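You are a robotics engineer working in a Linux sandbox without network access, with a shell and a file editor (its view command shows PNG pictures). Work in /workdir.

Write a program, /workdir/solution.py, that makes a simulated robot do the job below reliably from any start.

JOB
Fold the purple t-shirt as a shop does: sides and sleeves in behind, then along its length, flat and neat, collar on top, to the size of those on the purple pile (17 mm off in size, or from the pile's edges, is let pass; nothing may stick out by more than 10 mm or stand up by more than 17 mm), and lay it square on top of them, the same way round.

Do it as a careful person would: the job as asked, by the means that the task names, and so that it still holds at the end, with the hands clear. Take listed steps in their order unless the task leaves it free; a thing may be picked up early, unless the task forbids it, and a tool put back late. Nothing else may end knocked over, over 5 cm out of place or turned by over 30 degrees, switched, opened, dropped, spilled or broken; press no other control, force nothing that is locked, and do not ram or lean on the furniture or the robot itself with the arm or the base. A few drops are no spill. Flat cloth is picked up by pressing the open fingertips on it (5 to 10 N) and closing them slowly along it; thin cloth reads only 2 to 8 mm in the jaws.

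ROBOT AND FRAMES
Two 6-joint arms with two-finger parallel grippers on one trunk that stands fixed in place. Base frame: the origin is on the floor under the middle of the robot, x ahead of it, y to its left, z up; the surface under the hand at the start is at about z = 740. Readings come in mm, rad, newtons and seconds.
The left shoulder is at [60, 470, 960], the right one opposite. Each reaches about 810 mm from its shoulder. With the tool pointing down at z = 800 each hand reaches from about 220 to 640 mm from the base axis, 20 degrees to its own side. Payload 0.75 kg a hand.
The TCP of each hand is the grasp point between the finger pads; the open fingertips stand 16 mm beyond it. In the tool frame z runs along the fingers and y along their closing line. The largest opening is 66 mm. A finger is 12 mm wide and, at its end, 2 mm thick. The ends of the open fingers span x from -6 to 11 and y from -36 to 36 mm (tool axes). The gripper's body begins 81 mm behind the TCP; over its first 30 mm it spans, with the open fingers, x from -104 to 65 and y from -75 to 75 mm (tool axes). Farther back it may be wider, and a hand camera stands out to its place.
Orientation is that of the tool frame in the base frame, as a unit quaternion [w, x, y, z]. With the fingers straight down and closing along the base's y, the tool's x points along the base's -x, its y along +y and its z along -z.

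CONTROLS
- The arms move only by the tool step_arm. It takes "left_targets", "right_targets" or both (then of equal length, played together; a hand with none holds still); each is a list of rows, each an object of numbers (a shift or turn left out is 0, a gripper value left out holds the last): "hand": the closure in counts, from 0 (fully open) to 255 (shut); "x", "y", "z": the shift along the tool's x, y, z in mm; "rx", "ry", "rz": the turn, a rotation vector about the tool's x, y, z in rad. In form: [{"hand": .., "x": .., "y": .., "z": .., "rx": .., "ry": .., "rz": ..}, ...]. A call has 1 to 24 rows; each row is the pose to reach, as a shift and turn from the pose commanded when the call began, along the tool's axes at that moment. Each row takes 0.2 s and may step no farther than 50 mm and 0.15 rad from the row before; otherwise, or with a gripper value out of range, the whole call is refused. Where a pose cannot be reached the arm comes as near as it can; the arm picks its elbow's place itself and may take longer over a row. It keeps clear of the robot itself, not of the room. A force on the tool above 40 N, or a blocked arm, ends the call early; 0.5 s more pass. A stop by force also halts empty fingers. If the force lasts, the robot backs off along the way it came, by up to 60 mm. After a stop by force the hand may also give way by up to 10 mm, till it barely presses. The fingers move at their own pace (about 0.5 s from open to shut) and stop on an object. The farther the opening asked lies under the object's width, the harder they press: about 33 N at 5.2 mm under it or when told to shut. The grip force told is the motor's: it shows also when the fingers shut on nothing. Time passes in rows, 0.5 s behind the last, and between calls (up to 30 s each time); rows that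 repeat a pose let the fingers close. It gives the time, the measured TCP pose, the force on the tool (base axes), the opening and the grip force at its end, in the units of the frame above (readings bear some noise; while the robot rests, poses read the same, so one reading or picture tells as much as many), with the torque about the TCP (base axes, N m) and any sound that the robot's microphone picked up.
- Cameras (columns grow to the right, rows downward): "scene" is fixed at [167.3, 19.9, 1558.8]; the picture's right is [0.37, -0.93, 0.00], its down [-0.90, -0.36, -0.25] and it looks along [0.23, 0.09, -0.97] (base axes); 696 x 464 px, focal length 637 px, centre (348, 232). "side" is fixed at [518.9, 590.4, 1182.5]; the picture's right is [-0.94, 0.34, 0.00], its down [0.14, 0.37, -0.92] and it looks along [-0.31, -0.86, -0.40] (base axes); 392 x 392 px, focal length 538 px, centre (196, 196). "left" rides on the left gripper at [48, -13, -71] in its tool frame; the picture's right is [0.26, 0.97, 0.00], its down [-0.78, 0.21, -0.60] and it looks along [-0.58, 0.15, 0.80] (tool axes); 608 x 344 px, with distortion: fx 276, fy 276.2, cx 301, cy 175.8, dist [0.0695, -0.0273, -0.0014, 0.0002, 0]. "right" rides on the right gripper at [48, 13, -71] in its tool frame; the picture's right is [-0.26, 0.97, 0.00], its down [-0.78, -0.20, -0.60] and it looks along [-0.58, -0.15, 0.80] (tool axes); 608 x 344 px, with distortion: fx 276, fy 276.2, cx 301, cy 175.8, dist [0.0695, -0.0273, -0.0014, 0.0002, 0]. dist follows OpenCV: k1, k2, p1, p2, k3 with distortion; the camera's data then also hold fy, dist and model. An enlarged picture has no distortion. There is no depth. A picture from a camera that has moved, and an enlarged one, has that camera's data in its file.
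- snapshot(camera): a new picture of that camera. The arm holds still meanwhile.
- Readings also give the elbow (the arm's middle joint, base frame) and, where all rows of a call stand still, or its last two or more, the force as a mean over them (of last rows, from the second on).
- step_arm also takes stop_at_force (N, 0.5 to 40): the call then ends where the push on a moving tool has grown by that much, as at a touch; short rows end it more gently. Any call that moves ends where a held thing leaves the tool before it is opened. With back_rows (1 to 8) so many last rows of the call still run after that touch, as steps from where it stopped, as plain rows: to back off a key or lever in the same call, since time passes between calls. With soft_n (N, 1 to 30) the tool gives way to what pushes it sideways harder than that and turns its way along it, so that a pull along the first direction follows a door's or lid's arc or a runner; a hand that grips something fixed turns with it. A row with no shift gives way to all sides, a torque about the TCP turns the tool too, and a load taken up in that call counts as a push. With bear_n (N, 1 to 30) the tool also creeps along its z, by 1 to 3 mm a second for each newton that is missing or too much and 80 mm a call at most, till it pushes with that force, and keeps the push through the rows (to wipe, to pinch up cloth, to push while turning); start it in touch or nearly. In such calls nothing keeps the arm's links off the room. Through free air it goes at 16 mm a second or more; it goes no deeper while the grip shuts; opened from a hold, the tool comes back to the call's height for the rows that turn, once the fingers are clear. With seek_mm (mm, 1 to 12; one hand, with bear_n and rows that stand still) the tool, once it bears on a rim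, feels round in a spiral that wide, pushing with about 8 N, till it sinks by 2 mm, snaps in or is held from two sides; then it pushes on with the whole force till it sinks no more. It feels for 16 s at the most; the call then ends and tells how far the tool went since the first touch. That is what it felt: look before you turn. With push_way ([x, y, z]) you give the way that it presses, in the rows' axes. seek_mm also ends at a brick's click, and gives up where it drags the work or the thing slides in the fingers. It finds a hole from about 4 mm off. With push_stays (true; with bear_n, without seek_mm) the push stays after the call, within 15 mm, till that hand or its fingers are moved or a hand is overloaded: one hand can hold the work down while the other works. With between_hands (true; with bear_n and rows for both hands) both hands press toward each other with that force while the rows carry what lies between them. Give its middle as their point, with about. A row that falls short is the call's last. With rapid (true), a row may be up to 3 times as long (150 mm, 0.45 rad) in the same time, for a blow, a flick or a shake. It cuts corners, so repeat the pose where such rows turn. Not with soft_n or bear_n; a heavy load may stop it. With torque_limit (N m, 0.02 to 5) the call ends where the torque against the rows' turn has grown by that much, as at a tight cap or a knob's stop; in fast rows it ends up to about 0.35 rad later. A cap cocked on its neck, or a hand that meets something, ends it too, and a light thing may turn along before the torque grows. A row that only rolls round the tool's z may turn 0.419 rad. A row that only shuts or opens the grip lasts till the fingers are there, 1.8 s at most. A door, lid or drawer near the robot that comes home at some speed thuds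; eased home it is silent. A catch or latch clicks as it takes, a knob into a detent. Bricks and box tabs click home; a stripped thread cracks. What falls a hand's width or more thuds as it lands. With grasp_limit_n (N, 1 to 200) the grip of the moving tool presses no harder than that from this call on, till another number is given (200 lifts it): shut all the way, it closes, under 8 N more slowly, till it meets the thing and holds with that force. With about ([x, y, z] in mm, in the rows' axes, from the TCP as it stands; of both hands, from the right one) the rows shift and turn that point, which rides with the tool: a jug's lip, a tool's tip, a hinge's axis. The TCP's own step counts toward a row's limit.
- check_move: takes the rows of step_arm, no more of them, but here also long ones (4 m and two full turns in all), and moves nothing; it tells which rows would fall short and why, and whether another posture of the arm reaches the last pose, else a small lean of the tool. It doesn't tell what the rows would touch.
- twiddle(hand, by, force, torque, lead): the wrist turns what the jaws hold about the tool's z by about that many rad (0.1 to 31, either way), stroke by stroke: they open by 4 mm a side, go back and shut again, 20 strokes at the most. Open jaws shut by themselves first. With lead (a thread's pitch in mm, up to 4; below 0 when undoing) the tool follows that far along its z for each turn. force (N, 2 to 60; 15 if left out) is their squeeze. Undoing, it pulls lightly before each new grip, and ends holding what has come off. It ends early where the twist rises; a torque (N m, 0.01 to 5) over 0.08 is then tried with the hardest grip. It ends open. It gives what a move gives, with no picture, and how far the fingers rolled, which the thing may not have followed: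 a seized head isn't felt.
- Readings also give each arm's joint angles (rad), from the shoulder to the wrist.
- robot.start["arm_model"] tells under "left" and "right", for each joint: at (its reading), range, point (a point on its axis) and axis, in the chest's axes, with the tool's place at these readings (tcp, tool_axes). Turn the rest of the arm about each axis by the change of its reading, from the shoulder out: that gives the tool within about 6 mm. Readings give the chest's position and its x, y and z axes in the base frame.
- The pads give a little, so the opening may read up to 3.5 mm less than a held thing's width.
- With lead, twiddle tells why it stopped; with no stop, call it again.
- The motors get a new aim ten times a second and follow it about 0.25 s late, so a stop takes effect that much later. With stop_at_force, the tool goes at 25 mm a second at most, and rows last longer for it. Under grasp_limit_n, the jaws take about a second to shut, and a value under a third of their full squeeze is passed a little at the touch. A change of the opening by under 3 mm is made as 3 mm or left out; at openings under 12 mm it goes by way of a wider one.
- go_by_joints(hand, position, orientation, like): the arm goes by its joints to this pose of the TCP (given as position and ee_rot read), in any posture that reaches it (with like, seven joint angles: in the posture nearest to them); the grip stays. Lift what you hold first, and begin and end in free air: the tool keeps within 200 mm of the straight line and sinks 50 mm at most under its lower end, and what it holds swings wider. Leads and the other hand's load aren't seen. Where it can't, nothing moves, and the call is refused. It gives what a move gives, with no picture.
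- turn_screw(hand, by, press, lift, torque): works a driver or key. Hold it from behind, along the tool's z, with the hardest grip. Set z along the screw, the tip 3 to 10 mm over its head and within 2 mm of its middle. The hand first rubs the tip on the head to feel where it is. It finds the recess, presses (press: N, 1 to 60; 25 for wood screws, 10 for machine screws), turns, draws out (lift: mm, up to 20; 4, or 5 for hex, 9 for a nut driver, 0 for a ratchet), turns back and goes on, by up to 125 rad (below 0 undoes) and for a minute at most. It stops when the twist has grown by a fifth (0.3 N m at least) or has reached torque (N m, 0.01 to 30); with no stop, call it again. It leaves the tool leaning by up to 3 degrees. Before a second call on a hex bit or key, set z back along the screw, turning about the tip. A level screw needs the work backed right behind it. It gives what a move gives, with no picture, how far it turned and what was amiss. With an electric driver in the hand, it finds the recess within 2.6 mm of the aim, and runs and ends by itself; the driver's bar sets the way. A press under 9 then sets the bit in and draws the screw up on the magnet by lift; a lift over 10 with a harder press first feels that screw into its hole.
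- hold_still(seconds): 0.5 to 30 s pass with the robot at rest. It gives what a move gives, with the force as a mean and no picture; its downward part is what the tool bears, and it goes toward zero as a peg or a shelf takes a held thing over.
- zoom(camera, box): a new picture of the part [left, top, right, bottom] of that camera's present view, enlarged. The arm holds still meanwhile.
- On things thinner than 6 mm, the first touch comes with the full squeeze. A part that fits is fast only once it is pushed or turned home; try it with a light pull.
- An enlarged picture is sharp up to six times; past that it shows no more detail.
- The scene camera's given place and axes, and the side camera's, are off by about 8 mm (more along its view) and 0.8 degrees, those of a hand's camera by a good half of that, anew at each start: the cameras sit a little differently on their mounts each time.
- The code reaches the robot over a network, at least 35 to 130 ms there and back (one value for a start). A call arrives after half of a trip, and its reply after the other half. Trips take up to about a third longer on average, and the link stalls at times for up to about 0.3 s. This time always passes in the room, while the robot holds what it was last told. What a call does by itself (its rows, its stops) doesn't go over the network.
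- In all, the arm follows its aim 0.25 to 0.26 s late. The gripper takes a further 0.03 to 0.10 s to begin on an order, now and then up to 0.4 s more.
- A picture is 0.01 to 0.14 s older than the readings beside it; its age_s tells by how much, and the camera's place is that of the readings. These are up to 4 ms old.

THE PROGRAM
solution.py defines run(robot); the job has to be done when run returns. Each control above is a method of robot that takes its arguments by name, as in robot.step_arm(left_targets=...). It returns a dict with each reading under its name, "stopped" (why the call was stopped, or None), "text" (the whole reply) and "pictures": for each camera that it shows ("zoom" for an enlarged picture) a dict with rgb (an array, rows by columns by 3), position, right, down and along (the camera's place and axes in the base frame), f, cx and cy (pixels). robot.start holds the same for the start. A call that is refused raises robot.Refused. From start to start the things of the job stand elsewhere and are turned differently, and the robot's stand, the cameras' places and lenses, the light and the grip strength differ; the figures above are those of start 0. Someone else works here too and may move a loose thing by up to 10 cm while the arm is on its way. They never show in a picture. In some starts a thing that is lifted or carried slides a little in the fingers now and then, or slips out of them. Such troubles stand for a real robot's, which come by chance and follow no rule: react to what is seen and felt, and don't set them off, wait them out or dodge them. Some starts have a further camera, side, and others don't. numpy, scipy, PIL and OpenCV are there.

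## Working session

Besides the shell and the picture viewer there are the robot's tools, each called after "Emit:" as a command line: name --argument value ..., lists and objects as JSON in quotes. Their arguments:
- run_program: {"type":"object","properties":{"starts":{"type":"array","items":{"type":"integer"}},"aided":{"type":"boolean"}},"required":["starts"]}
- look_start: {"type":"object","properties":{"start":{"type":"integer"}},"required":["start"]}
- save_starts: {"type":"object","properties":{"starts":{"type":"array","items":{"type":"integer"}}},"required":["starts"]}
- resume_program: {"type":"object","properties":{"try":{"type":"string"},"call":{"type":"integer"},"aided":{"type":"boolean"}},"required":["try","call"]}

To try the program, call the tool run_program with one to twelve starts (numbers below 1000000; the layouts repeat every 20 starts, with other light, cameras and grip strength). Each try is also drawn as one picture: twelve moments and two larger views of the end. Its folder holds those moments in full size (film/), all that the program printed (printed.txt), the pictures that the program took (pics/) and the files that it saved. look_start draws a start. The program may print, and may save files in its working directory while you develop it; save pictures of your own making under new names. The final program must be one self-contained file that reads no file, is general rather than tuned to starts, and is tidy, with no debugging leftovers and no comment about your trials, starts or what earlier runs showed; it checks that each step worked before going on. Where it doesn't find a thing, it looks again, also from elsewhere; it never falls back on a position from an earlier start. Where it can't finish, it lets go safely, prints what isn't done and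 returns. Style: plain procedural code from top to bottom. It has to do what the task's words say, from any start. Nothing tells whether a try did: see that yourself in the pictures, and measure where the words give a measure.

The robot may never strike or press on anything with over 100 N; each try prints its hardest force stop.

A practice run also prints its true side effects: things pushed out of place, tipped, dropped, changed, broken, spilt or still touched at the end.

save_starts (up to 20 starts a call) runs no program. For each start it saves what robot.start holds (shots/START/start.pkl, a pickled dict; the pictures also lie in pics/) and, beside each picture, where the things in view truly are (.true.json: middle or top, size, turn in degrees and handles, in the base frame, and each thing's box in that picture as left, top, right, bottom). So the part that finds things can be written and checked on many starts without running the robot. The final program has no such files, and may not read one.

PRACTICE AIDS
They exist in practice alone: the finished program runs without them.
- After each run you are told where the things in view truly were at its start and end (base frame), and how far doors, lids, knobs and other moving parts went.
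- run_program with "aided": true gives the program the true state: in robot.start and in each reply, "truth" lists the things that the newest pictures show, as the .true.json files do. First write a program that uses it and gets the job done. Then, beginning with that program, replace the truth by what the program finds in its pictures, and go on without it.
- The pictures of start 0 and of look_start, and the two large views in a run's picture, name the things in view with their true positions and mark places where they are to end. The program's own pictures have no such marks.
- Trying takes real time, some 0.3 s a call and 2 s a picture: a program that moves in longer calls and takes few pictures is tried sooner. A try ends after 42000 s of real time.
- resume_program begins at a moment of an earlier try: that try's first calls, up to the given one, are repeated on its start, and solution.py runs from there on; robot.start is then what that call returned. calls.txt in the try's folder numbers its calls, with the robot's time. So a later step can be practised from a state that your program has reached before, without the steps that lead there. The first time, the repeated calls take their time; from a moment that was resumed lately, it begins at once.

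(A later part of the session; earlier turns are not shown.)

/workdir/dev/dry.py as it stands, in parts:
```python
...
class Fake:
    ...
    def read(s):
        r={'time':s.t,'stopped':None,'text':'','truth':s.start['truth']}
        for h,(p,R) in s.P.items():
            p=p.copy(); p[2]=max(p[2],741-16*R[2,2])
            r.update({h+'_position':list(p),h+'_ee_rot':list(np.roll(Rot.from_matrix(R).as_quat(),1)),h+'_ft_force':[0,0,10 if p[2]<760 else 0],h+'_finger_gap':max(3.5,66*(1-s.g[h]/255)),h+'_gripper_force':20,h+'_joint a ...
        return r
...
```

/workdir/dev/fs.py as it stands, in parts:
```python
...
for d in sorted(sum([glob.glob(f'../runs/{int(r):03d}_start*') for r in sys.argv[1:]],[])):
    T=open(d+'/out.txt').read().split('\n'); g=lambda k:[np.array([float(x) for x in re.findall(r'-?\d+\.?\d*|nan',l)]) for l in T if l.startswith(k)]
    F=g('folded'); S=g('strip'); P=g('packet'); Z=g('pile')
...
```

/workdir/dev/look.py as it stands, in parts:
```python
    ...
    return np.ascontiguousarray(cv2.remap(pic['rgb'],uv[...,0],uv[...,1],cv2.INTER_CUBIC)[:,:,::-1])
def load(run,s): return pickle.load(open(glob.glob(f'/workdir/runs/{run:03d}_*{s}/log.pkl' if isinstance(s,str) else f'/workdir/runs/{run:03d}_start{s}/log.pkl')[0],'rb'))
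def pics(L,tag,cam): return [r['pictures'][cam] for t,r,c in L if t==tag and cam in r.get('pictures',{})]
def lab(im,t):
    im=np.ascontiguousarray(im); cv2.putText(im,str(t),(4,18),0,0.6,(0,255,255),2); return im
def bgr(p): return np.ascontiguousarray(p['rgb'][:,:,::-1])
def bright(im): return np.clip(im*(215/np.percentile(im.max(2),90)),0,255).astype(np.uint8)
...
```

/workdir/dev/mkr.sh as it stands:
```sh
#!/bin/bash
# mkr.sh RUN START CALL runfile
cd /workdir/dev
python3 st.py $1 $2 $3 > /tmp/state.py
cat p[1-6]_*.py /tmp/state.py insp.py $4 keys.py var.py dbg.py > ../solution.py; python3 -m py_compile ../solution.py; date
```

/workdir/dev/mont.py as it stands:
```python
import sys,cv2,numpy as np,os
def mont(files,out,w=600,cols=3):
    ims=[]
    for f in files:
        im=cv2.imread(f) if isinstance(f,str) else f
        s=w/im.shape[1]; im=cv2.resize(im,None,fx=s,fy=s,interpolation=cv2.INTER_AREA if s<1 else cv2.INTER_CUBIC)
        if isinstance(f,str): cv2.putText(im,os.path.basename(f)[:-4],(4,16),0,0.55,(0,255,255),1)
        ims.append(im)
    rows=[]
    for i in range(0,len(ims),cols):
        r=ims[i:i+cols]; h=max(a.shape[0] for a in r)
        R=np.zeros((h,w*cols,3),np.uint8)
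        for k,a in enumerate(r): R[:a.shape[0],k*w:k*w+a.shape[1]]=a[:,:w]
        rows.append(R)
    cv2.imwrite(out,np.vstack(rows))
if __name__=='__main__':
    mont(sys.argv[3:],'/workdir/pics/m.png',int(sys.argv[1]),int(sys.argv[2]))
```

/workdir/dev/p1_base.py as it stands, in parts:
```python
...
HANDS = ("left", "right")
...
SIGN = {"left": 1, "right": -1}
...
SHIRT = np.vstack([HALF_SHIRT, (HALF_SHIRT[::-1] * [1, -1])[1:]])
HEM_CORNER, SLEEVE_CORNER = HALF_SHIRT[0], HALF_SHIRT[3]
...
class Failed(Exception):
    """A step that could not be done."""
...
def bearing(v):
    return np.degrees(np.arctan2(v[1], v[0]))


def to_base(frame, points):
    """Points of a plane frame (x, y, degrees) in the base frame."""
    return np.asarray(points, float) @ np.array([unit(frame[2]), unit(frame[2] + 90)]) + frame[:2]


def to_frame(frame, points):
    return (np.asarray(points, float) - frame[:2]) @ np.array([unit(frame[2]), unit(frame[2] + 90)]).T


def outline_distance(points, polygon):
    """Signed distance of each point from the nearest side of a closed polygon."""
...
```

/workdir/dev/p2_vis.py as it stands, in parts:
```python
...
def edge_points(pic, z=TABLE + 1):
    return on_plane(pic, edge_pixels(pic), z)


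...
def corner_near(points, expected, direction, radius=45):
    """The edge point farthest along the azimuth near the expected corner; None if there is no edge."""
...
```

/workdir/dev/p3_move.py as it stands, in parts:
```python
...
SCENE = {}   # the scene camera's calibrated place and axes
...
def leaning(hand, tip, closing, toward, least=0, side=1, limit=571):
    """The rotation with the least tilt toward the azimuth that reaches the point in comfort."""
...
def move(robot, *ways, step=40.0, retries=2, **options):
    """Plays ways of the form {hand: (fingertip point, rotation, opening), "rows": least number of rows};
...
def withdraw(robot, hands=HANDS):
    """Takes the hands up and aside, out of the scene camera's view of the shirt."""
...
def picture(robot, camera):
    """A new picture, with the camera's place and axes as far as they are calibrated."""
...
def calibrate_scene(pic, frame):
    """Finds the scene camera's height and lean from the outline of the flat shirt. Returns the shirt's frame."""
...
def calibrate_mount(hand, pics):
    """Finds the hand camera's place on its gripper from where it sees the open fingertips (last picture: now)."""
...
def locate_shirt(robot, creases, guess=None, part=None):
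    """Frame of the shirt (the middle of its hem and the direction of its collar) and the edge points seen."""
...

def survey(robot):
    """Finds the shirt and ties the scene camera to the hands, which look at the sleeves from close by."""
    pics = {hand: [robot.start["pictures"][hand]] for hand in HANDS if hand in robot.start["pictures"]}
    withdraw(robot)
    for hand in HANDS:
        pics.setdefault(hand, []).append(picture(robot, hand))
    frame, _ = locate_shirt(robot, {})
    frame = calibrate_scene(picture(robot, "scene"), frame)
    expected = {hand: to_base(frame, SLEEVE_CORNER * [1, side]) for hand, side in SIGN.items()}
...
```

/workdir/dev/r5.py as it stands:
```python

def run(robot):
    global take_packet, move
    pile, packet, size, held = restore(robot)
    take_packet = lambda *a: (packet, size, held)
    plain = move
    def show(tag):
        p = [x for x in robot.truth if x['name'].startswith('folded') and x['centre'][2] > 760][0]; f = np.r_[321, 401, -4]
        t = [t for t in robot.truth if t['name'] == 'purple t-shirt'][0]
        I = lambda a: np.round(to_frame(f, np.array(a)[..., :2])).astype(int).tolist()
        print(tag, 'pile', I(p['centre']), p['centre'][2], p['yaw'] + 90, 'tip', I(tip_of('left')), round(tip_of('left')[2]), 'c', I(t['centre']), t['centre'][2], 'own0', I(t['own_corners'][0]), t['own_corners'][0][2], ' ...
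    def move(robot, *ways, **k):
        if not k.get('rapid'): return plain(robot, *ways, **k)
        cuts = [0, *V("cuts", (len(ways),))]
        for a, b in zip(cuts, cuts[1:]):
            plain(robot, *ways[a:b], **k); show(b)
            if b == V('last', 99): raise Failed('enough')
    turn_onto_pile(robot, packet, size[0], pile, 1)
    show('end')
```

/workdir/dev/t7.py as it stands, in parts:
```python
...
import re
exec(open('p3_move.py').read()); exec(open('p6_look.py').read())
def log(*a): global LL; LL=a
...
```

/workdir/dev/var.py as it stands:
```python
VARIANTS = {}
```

View /workdir/runs/044_start206/film.png

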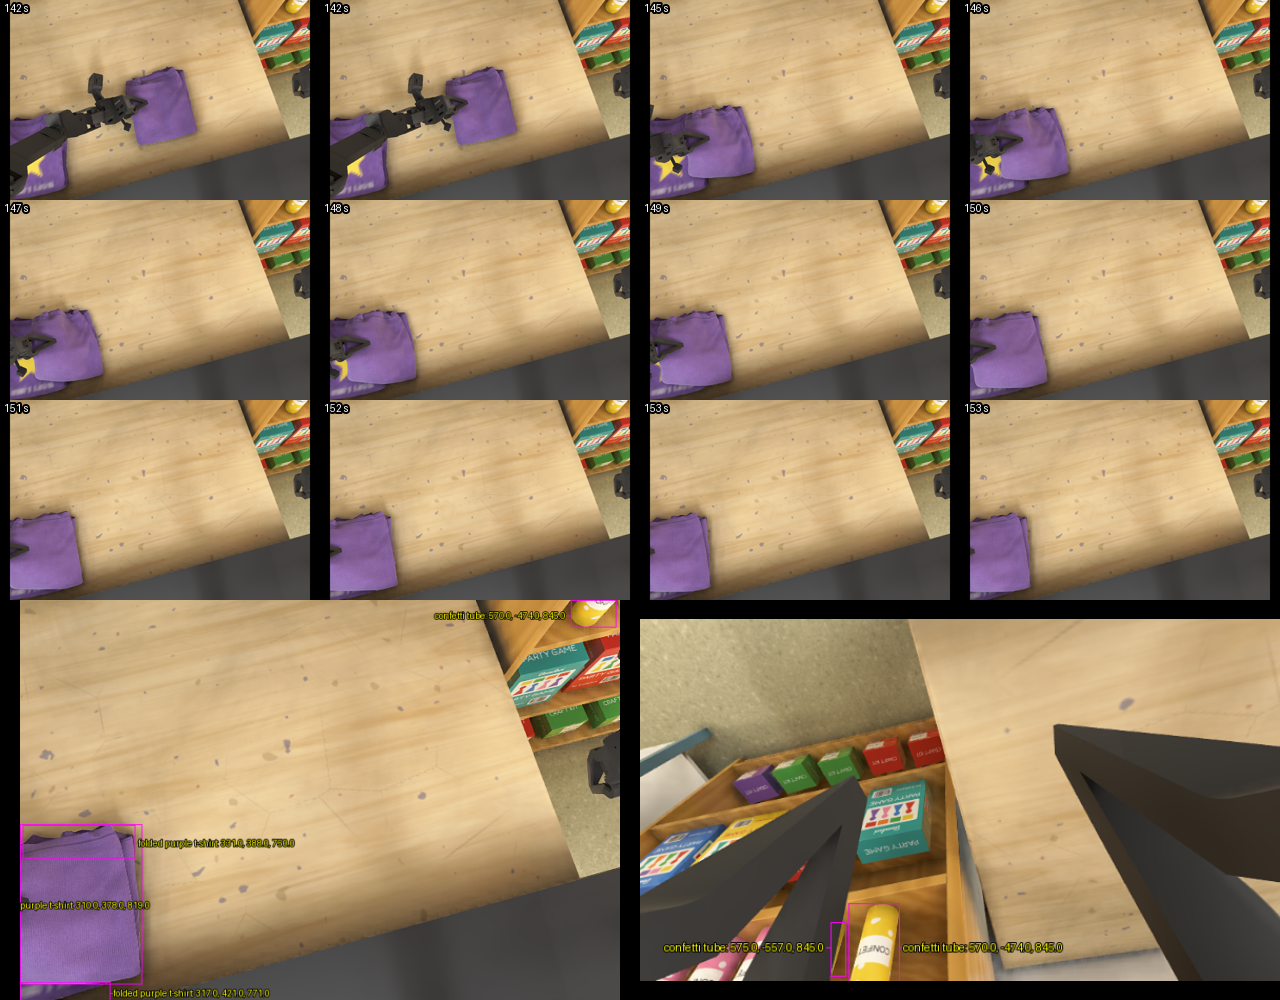

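```bash
cd /workdir/dev; python3 - <<'E'
from look import *
L=load(44,206); P=pics(L,'cut','scene')
ims=[lab(cv2.resize(bright(bgr(p))[210:440,0:260],None,fx=2,fy=2,interpolation=cv2.INTER_CUBIC),i) for i,p in enumerate(P)]
mont(ims,'../pics/m.png',520,3)
E
```

```text
(no output)
```

View /workdir/pics/m.png

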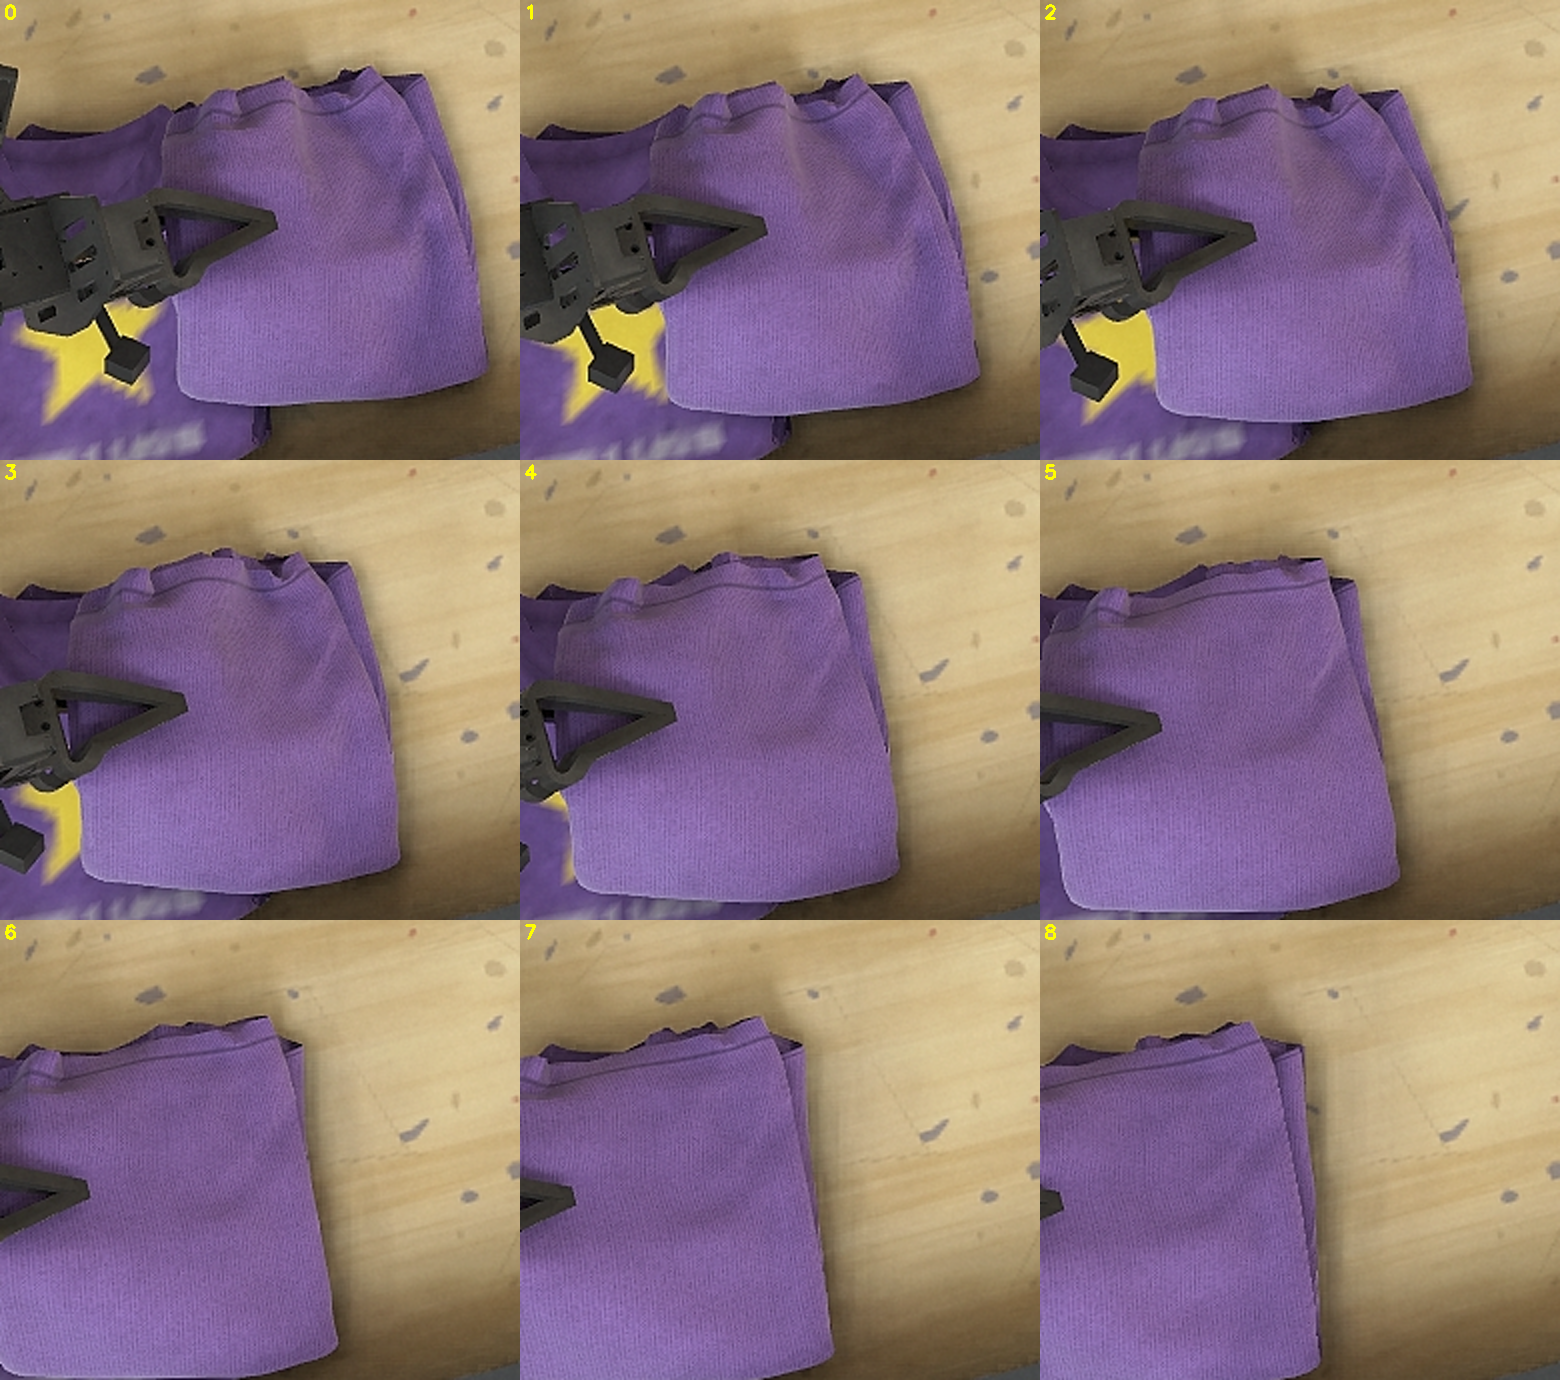

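```bash
cd /workdir/dev; echo "VARIANTS = {'r': dict(h2=(70,-62,2), h3=(78,-66,5), cuts=(4,), last=4)}" > var.py; ./mkr.sh 39 206 115 r5.py
```

```text
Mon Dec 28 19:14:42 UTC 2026
```

Emit:
resume_program --try "039_start206" --call 115 --aided true

```text
start 206: the program ran to its end; ended at 145 s after 1 calls; force stops 0; side effects: wk tee is still touched; picture: runs/045_start206/film.png
truly, at the start (base frame, mm): purple t-shirt middle [431.0, 20.0, 742.0], its own corners (two of the hem, then the upper outer ends) [[200.0, -147.0, 742.0], [200.0, 186.0, 742.0], [546.0, 272.0, 743.0], [546.0, -232.0, 743.0]], the middle of its top edge [634.0, 20.0, 742.0], 100% lying open; folded purple t-shirt middle [321.0, 401.0, 771.0], turned -94.0 degrees; folded purple t-shirt middle [331.0, 388.0, 750.0], turned -97.0 degrees
truly, at the end (base frame, mm): purple t-shirt middle [321.0, 398.0, 823.0], its own corners (two of the hem, then the upper outer ends) [[415.0, 392.0, 791.0], [405.0, 429.0, 822.0], [349.0, 354.0, 796.0], [341.0, 434.0, 865.0]], the middle of its top edge [406.0, 402.0, 801.0], 21% lying open; folded purple t-shirt middle [311.0, 436.0, 771.0], turned -84.0 degrees; folded purple t-shirt middle [331.0, 388.0, 750.0], turned -97.0 degrees; confetti tube middle [570.0, -474.0, 845.0], turned -95.0 degrees; bubble tub middle [568.0, -467.0, 1172.0], turned -89.0 degrees; confetti tube middle [575.0, -557.0, 845.0], turned -88.0 degrees
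4 pile [-12, 34] 771.0 6.0 tip [11, 25] 858 c [0, -3] 823.0 own0 [94, -2] 790.0 top 887.0
FAILED enough
```

```bash
cd /workdir/dev; echo "VARIANTS = {'r': dict(h2=(85,-50,2), h3=(110,-50,5), cuts=(4,), last=4)}" > var.py; ./mkr.sh 39 206 115 r5.py
```

```text
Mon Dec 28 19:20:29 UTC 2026
```

Emit:
resume_program --try "039_start206" --call 115 --aided true

```text
start 206: the program ran to its end; ended at 145 s after 1 calls; force stops 0; side effects: wk tee is still touched; picture: runs/046_start206/film.png
truly, at the start (base frame, mm): purple t-shirt middle [431.0, 20.0, 742.0], its own corners (two of the hem, then the upper outer ends) [[200.0, -147.0, 742.0], [200.0, 186.0, 742.0], [546.0, 272.0, 743.0], [546.0, -232.0, 743.0]], the middle of its top edge [634.0, 20.0, 742.0], 100% lying open; folded purple t-shirt middle [321.0, 401.0, 771.0], turned -94.0 degrees; folded purple t-shirt middle [331.0, 388.0, 750.0], turned -97.0 degrees
truly, at the end (base frame, mm): purple t-shirt middle [321.0, 413.0, 847.0], its own corners (two of the hem, then the upper outer ends) [[410.0, 431.0, 811.0], [407.0, 440.0, 859.0], [346.0, 380.0, 808.0], [339.0, 434.0, 899.0]], the middle of its top edge [402.0, 437.0, 828.0], 18% lying open; folded purple t-shirt middle [321.0, 401.0, 771.0], turned -94.0 degrees; folded purple t-shirt middle [331.0, 388.0, 750.0], turned -97.0 degrees; confetti tube middle [570.0, -474.0, 845.0], turned -95.0 degrees; bubble tub middle [568.0, -467.0, 1172.0], turned -89.0 degrees; confetti tube middle [575.0, -557.0, 845.0], turned -88.0 degrees
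4 pile [0, 0] 771.0 -4.0 tip [11, 26] 890 c [-1, 12] 847.0 own0 [87, 36] 811.0 top 929.0
FAILED enough
```

```bash
cd /workdir/dev; echo "VARIANTS = {'r': dict(h1=(52,-52), h2=(85,-54), h3=(108,-52), h4=(84,-38), cuts=(12,), last=12)}" > var.py; ./mkr.sh 39 206 115 r5.py
```

```text
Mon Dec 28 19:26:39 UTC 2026
```

Emit:
resume_program --try "039_start206" --call 115 --aided true

```text
start 206: the program ran to its end; ended at 146 s after 1 calls; force stops 0; side effects: wk tee is still touched; picture: runs/047_start206/film.png
truly, at the start (base frame, mm): purple t-shirt middle [431.0, 20.0, 742.0], its own corners (two of the hem, then the upper outer ends) [[200.0, -147.0, 742.0], [200.0, 186.0, 742.0], [546.0, 272.0, 743.0], [546.0, -232.0, 743.0]], the middle of its top edge [634.0, 20.0, 742.0], 100% lying open; folded purple t-shirt middle [321.0, 401.0, 771.0], turned -94.0 degrees; folded purple t-shirt middle [331.0, 388.0, 750.0], turned -97.0 degrees
truly, at the end (base frame, mm): purple t-shirt middle [315.0, 397.0, 801.0], its own corners (two of the hem, then the upper outer ends) [[439.0, 449.0, 790.0], [383.0, 361.0, 783.0], [357.0, 444.0, 791.0], [335.0, 347.0, 816.0]], the middle of its top edge [412.0, 393.0, 789.0], 25% lying open; folded purple t-shirt middle [321.0, 401.0, 771.0], turned -94.0 degrees; folded purple t-shirt middle [331.0, 388.0, 750.0], turned -97.0 degrees; confetti tube middle [570.0, -474.0, 845.0], turned -95.0 degrees; bubble tub middle [568.0, -467.0, 1172.0], turned -89.0 degrees; confetti tube middle [575.0, -557.0, 845.0], turned -88.0 degrees
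12 pile [0, 0] 771.0 -4.0 tip [15, -51] 811 c [-6, -4] 801.0 own0 [114, 56] 790.0 top 846.0
FAILED enough
```

```bash
cd /workdir/dev; cat vt.py; python3 vt.py 39 200,204,207,209,211,213,215,202 after; python3 dr.py 39; grep -h "^check" ../runs/039*/out.txt
```

```text
# vt.py RUN s1,s2,... [tag] : views from above, in the (final true) pile frame
from look import *
import sys,re
exec(open('p1_base.py').read())
run=int(sys.argv[1]); ims=[]; tag=sys.argv[3] if len(sys.argv)>3 else 'after'
for s in map(int,sys.argv[2].split(',')):
    L=load(run,s); T=[t for x in L[::-1] for t in x[1].get('truth',[])]
    p=[t for t in T if t['name'].startswith('folded') and t['centre'][2]>760][0]; c=np.r_[p['centre'][:2],p['yaw']+90]
    t=[t for t in T if t['name']=='purple t-shirt'][0]; I=lambda a:np.round(to_frame(c,np.array(a)[...,:2])).astype(int).tolist()
    print(s,'own',I(t['own_corners']),'neck',I(t['neck']),'top',t['top_z'],'c',I(t['centre']),t['centre'][2],'corners',I(t['corners']))
    P=pics(L,tag,'left')
    if not P: continue
    im=bright(top(P[-1],c[0]-190,c[0]+190,c[1]-190,c[1]+190,1.2,797))
    M=cv2.getRotationMatrix2D((228,228),-c[2],1); ims.append(lab(cv2.warpAffine(im,M,(456,456))[43:413,43:413],s))
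mont(ims,'../pics/m.png',370,4)
200 own [[109, 63], [81, -44], [29, 24], [34, -38]] neck [93, 8] top 810.0 c [-5, 5] 792.0 corners [[98, 98], [-96, 106], [-111, -80], [89, -98]]
204 own [[77, 64], [96, -29], [43, 24], [26, -53]] neck [97, 9] top 814.0 c [-2, -3] 794.0 corners [[94, 93], [-97, 80], [-92, -90], [81, -105]]
207 own [[112, 51], [87, -36], [47, 44], [34, -65]] neck [105, 8] top 811.0 c [-1, -12] 793.0 corners [[88, 93], [-103, 73], [-100, -101], [101, -94]]
209 own [[109, 57], [63, -43], [41, 41], [27, -42]] neck [104, 2] top 813.0 c [-4, -2] 793.0 corners [[99, 95], [-98, 90], [-103, -87], [91, -96]]
211 own [[95, 62], [72, -33], [33, 35], [26, -36]] neck [102, 4] top 816.0 c [-7, 3] 794.0 corners [[97, 98], [-78, 103], [-109, -70], [90, -94]]
213 own [[106, 47], [75, -47], [33, 44], [24, -40]] neck [88, -1] top 814.0 c [-4, -6] 793.0 corners [[-92, 84], [-99, -95], [94, -95], [95, 90]]
215 own [[97, 56], [66, -53], [43, 29], [32, -43]] neck [98, 4] top 813.0 c [-7, -5] 792.0 corners [[101, 93], [-99, 94], [-113, -88], [91, -105]]
202 own [[82, 20], [61, -37], [29, 36], [37, -56]] neck [99, -4] top 809.0 c [-9, -20] 792.0 corners [[85, 91], [-119, 61], [-98, -118], [106, -95]]
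039:200  hem0 [ 83. -15.] -> [105.  65.] 787.0 d 43 sleeve d -5 yaw 32 len 227.4 hy 52.0 {}
039:202  hem0 [ 78. -18.] -> [81. 22.] 792.0 d 18 sleeve d 5 yaw 12 len 240.6 hy 49.1 {}
039:203  hem0 [ 81. -11.] -> [  73. -100.] 781.0 d -12 sleeve d -19 yaw -6 len 236.3 hy 42.6 {}
039:204  hem0 [ 88. -20.] -> [74. 70.] 788.0 d 54 sleeve d -4 yaw 23 len 220.5 hy 48.9 {}
039:206  hem0 [ 97. -11.] -> [  97. -114.] 775.0 d -40 sleeve d -25 yaw 20 len 221.5 hy 45.4 {}
039:207  hem0 [ 90. -14.] -> [107.  54.] 793.0 d 48 sleeve d -5 yaw 19 len 231.6 hy 45.4 {}
039:209  hem0 [ 81. -18.] -> [104.  61.] 793.0 d 42 sleeve d -9 yaw 15 len 229.5 hy 49.7 {}
039:211  hem0 [ 84. -19.] -> [92. 62.] 786.0 d 39 sleeve d -16 yaw 31 len 233.6 hy 48.8 {}
039:213  hem0 [ 78. -11.] -> [105.  49.] 787.0 d 46 sleeve d -2 yaw -8 len 225.9 hy 48.0 {}
039:215  hem0 [ 80. -19.] -> [98. 57.] 795.0 d 38 sleeve d 0 yaw 10 len 237.0 hy 49.8 {}
039:217  hem0 [ 92. -13.] -> [ 99. -75.] 787.0 d -23 sleeve d -18 yaw 14 len 228.5 hy 44.8 {}
check [8.7, 21.3, 2.6, 23.1]
check [11.6, 21.6, 15.9, 18.3]
check [0.9, 88.1, 15.4, 6.2]
check [6.4, 10.1, -0.7, 22.9]
check [15.8, 36.6, 29.4, 18.0]
check [18.8, 5.7, -0.3, 20.3]
check [16.4, 14.4, 1.1, 24.7]
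check [9.2, 20.2, 6.0, 20.2]
check [12.1, 9.2, -0.6, 22.1]
check [12.8, 12.7, 9.6, 24.7]
check [9.0, 73.1, 18.4, 14.6]
```

View /workdir/pics/m.png

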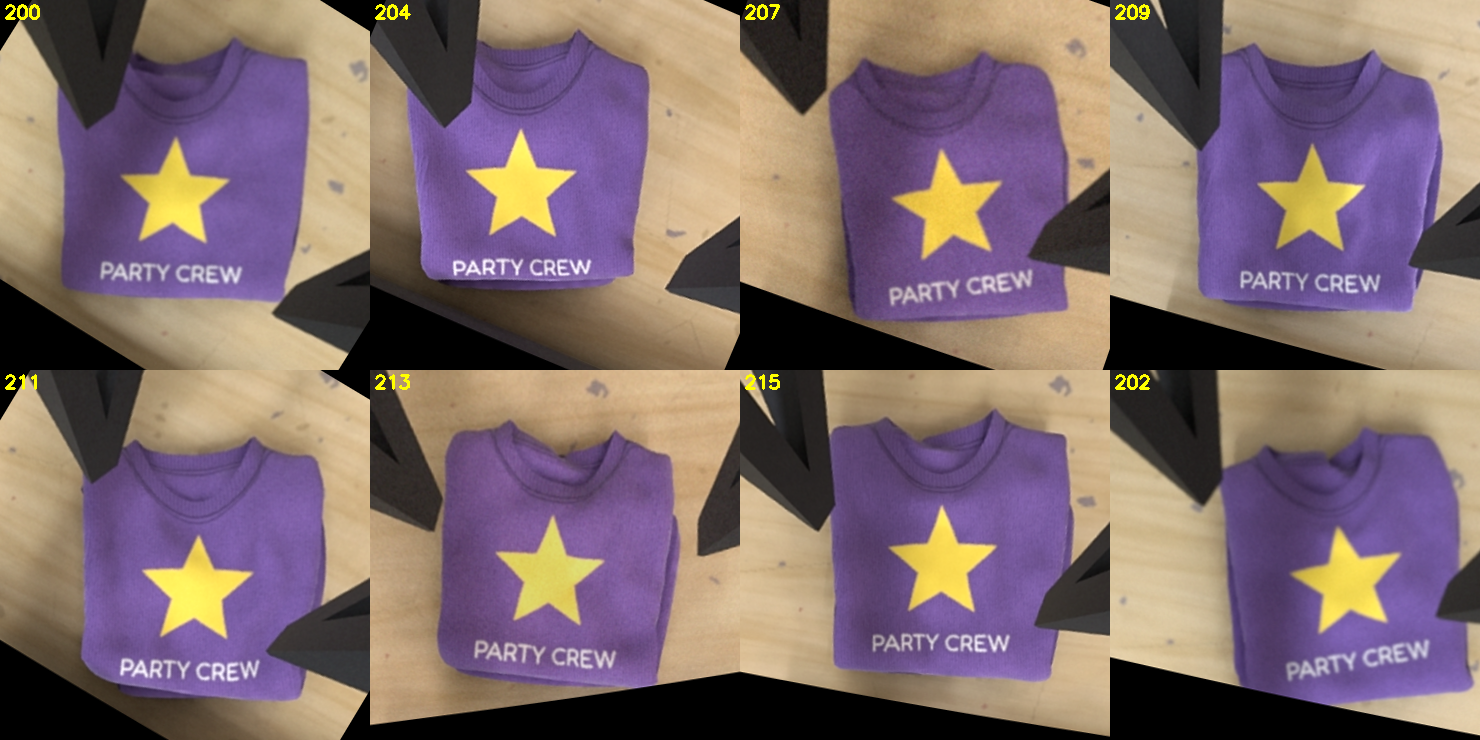

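```bash
cd /workdir/dev; mkdir -p old039; cp p[1-7]_*.py old039/; cat > sv.py <<'E'
# survey corner test on logged pictures
from look import *
import re,time
for f in ('p1_base','p2_vis','p3_move'): exec(open(f+'.py').read())
def log(*a): pass
ims=[]
for d in sorted(glob.glob('../runs/03[149]_start*')):
    T=open(d+'/out.txt').read(); L=pickle.load(open(d+'/log.pkl','rb'))
    n=lambda k:[float(x) for x in re.findall(r'-?\d+\.?\d*',re.search('^'+k+'.*',T,re.M)[0])]
    frame=np.array(n('shirt'))+n('scene')[3:]; out=[]
    for hand,side in SIGN.items():
        pic=[r['pictures'][hand] for t,r,c in L if t=='survey' and hand in r.get('pictures',{})][-1]
        pts=edge_points(pic); e=to_base(frame,SLEEVE_CORNER*[1,side])
        old=corner_near(pts,e,frame[2]+75*side,55); t=time.time(); new=sleeve_corner_in(pts,frame,side)
        out+= [np.round(old-e), None if new is None else np.round(new-old)]
        if d.endswith('208') and side==1: ims.append(bright(bgr(pic)))
    print(d[8:],*out,round(time.time()-t,2))
mont(ims,'../pics/m.png',608,1)
E
python3 - <<'E'
s=open('p3_move.py').read()
old=s[s.index('def survey(robot):'):]
new='''def sleeve_corner_in(points, frame, side):
    """That sleeve's corner among the edge points, told from the pile's edges by its shape; None if it is not seen."""
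    corner = SLEEVE_CORNER * [1, side]
    local = 3 * np.unique(np.round(to_frame(frame, points) / 3), axis=0)
    local = local[np.linalg.norm(local - corner, axis=1) < 120]
    if len(local) < 20:
        return None
    shifts = np.moveaxis(np.mgrid[-45:46:3, -45:46:3], 0, 2).reshape(-1, 2)
    shift = max(shifts, key=lambda s: np.sum(np.abs(outline_distance(local - s, SHIRT)) < 3))
    return corner_near(points, to_base(frame, corner + shift), frame[2] + 75 * side, 20)


def look_at_sleeves(robot, frame):
    """Per hand: where it sees the corner of the sleeve on its side from close by, or None."""
    pics = {hand: [robot.start["pictures"][hand], picture(robot, hand)] for hand in HANDS}
    for height in (850, 785):
        way = {}
        for hand, side in SIGN.items():
            tip = np.r_[to_base(frame, SLEEVE_CORNER * [1, side]) - [12, 8 * side], height]
            way[hand] = (tip, leaning(hand, tip, 90, -20, side=side))
        move(robot, way)
        for hand in HANDS:
            pics[hand].append(picture(robot, hand))
    for hand in HANDS:
        calibrate_mount(hand, pics[hand])
    return {hand: sleeve_corner_in(edge_points(picture(robot, hand)), frame, side) for hand, side in SIGN.items()}


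def survey(robot):
    """Finds the shirt and ties the scene camera to the hands. Returns the shirt's frame."""
    withdraw(robot)
    for _ in range(3):
        SCENE.clear()
        frame, _ = locate_shirt(robot, {})
        frame = calibrate_scene(picture(robot, "scene"), frame)
        found = look_at_sleeves(robot, frame)
        withdraw(robot)
        moved = np.linalg.norm(locate_shirt(robot, {}, frame)[0][:2] - frame[:2])
        if moved < 8 and all(corner is not None for corner in found.values()):
            break
    else:
        raise Failed("the hands did not find the sleeves")
    expected = to_base(frame, SLEEVE_CORNER * [[1, 1], [1, -1]])
    turn = np.clip(bearing(found["left"] - found["right"]) - bearing(expected[0] - expected[1]), -3, 3)
    tie = np.r_[sum(found.values()) / 2 - to_base([0, 0, turn], expected.mean(0)), turn]
    SCENE.update(place=np.r_[to_base(tie, SCENE["place"][:2]), SCENE["place"][2]],
                 axes=Rot.from_euler("z", turn, degrees=True).as_matrix() @ SCENE["axes"])
    log("survey", *found.values(), to_base(tie, frame[:2]), frame[2] + turn, moved)  #D
    return np.r_[to_base(tie, frame[:2]), frame[2] + turn]
'''
s=s.replace(old,new)
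open('p3_move.py','w').write(s)
E
python3 sv.py; python3 - <<'E'
import pickle,glob
print(sorted({tuple(sorted(pickle.load(open(f,'rb'))['pictures'])) for f in glob.glob('/workdir/shots/*/start.pkl')}))
E
```

```text
031_start11 [21.  2.] [0. 0.] [19. 10.] [0. 0.] 0.11
031_start12 [ 8. -5.] [0. 0.] [ 8. -4.] [0. 0.] 0.11
031_start14 [20.  0.] [0. 0.] [25.  4.] [0. 0.] 0.14
031_start17 [  5. -11.] [0. 0.] [ 1. -8.] [0. 0.] 0.11
031_start19 [13.  6.] [0. 0.] [20. 10.] [0. 0.] 0.13
031_start2 [ 8. 11.] [0. 0.] [20.  8.] [0. 0.] 0.13
031_start903 [12.  3.] [0. 0.] [11.  1.] [0. 0.] 0.14
031_start905 [12. 10.] [0. 0.] [19. 15.] [0. 0.] 0.11
031_start918 [17. -4.] [0. 0.] [21.  1.] [0. 0.] 0.13
031_start921 [17. -3.] [0. 0.] [10. -0.] [0. 0.] 0.11
031_start923 [ 5. 14.] [0. 0.] [13. 12.] [0. 0.] 0.12
031_start928 [11. -5.] [0. 0.] [22.  5.] [0. 0.] 0.11
034_start10 [ 1. -0.] [0. 0.] [9. 4.] [0. 0.] 0.1
034_start11 [21.  2.] [0. 0.] [18. 10.] [0. 0.] 0.12
034_start16 [4. 6.] [0. 0.] [5. 4.] [0. 0.] 0.11
034_start17 [  5. -11.] [0. 0.] [ 2. -7.] [0. 0.] 0.13
034_start19 [14.  7.] [0. 0.] [20. 10.] [0. 0.] 0.12
034_start2 [ 8. 11.] [0. 0.] [20.  8.] [0. 0.] 0.13
034_start4 [20. -8.] [0. 0.] [23. -3.] [0. 0.] 0.14
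034_start6 [  4. -11.] [0. 0.] [-5. -6.] [0. 0.] 0.13
034_start903 [12.  3.] [0. 0.] [11.  1.] [0. 0.] 0.12
034_start905 [12. 10.] [0. 0.] [19. 14.] [0. 0.] 0.1
034_start921 [17. -3.] [0. 0.] [10. -0.] [0. 0.] 0.1
034_start928 [10. -5.] [0. 0.] [22.  5.] [0. 0.] 0.15
039_start200 [12. -6.] [0. 0.] [13.  1.] [0. 0.] 0.13
039_start202 [-11.  -0.] [0. 0.] [-5. -1.] [0. 0.] 0.12
039_start203 [ 9. -3.] [0. 0.] [10. -5.] [0. 0.] 0.13
039_start204 [  1. -11.] [0. 0.] [-3. -8.] [0. 0.] 0.11
039_start206 [17. -8.] [0. 0.] [11. -3.] [0. 0.] 0.12
039_start207 [-10.  -3.] [0. 0.] [-10.   1.] [0. 0.] 0.1
039_start208 [-38.  38.] [ 50. -58.] [  7. -11.] [0. 0.] 0.12
039_start209 [ 9. -6.] [0. 0.] [12.  2.] [0. 0.] 0.11
039_start211 [15. -0.] [0. 0.] [10.  9.] [0. 0.] 0.12
039_start213 [6. 7.] [0. 0.] [ 6. 12.] [0. 0.] 0.1
039_start215 [11.  4.] [0. 0.] [9. 9.] [0. 0.] 0.11
039_start217 [ 9. -5.] [0. 0.] [10.  1.] [0. 0.] 0.1
[('left', 'right', 'scene', 'side')]
```

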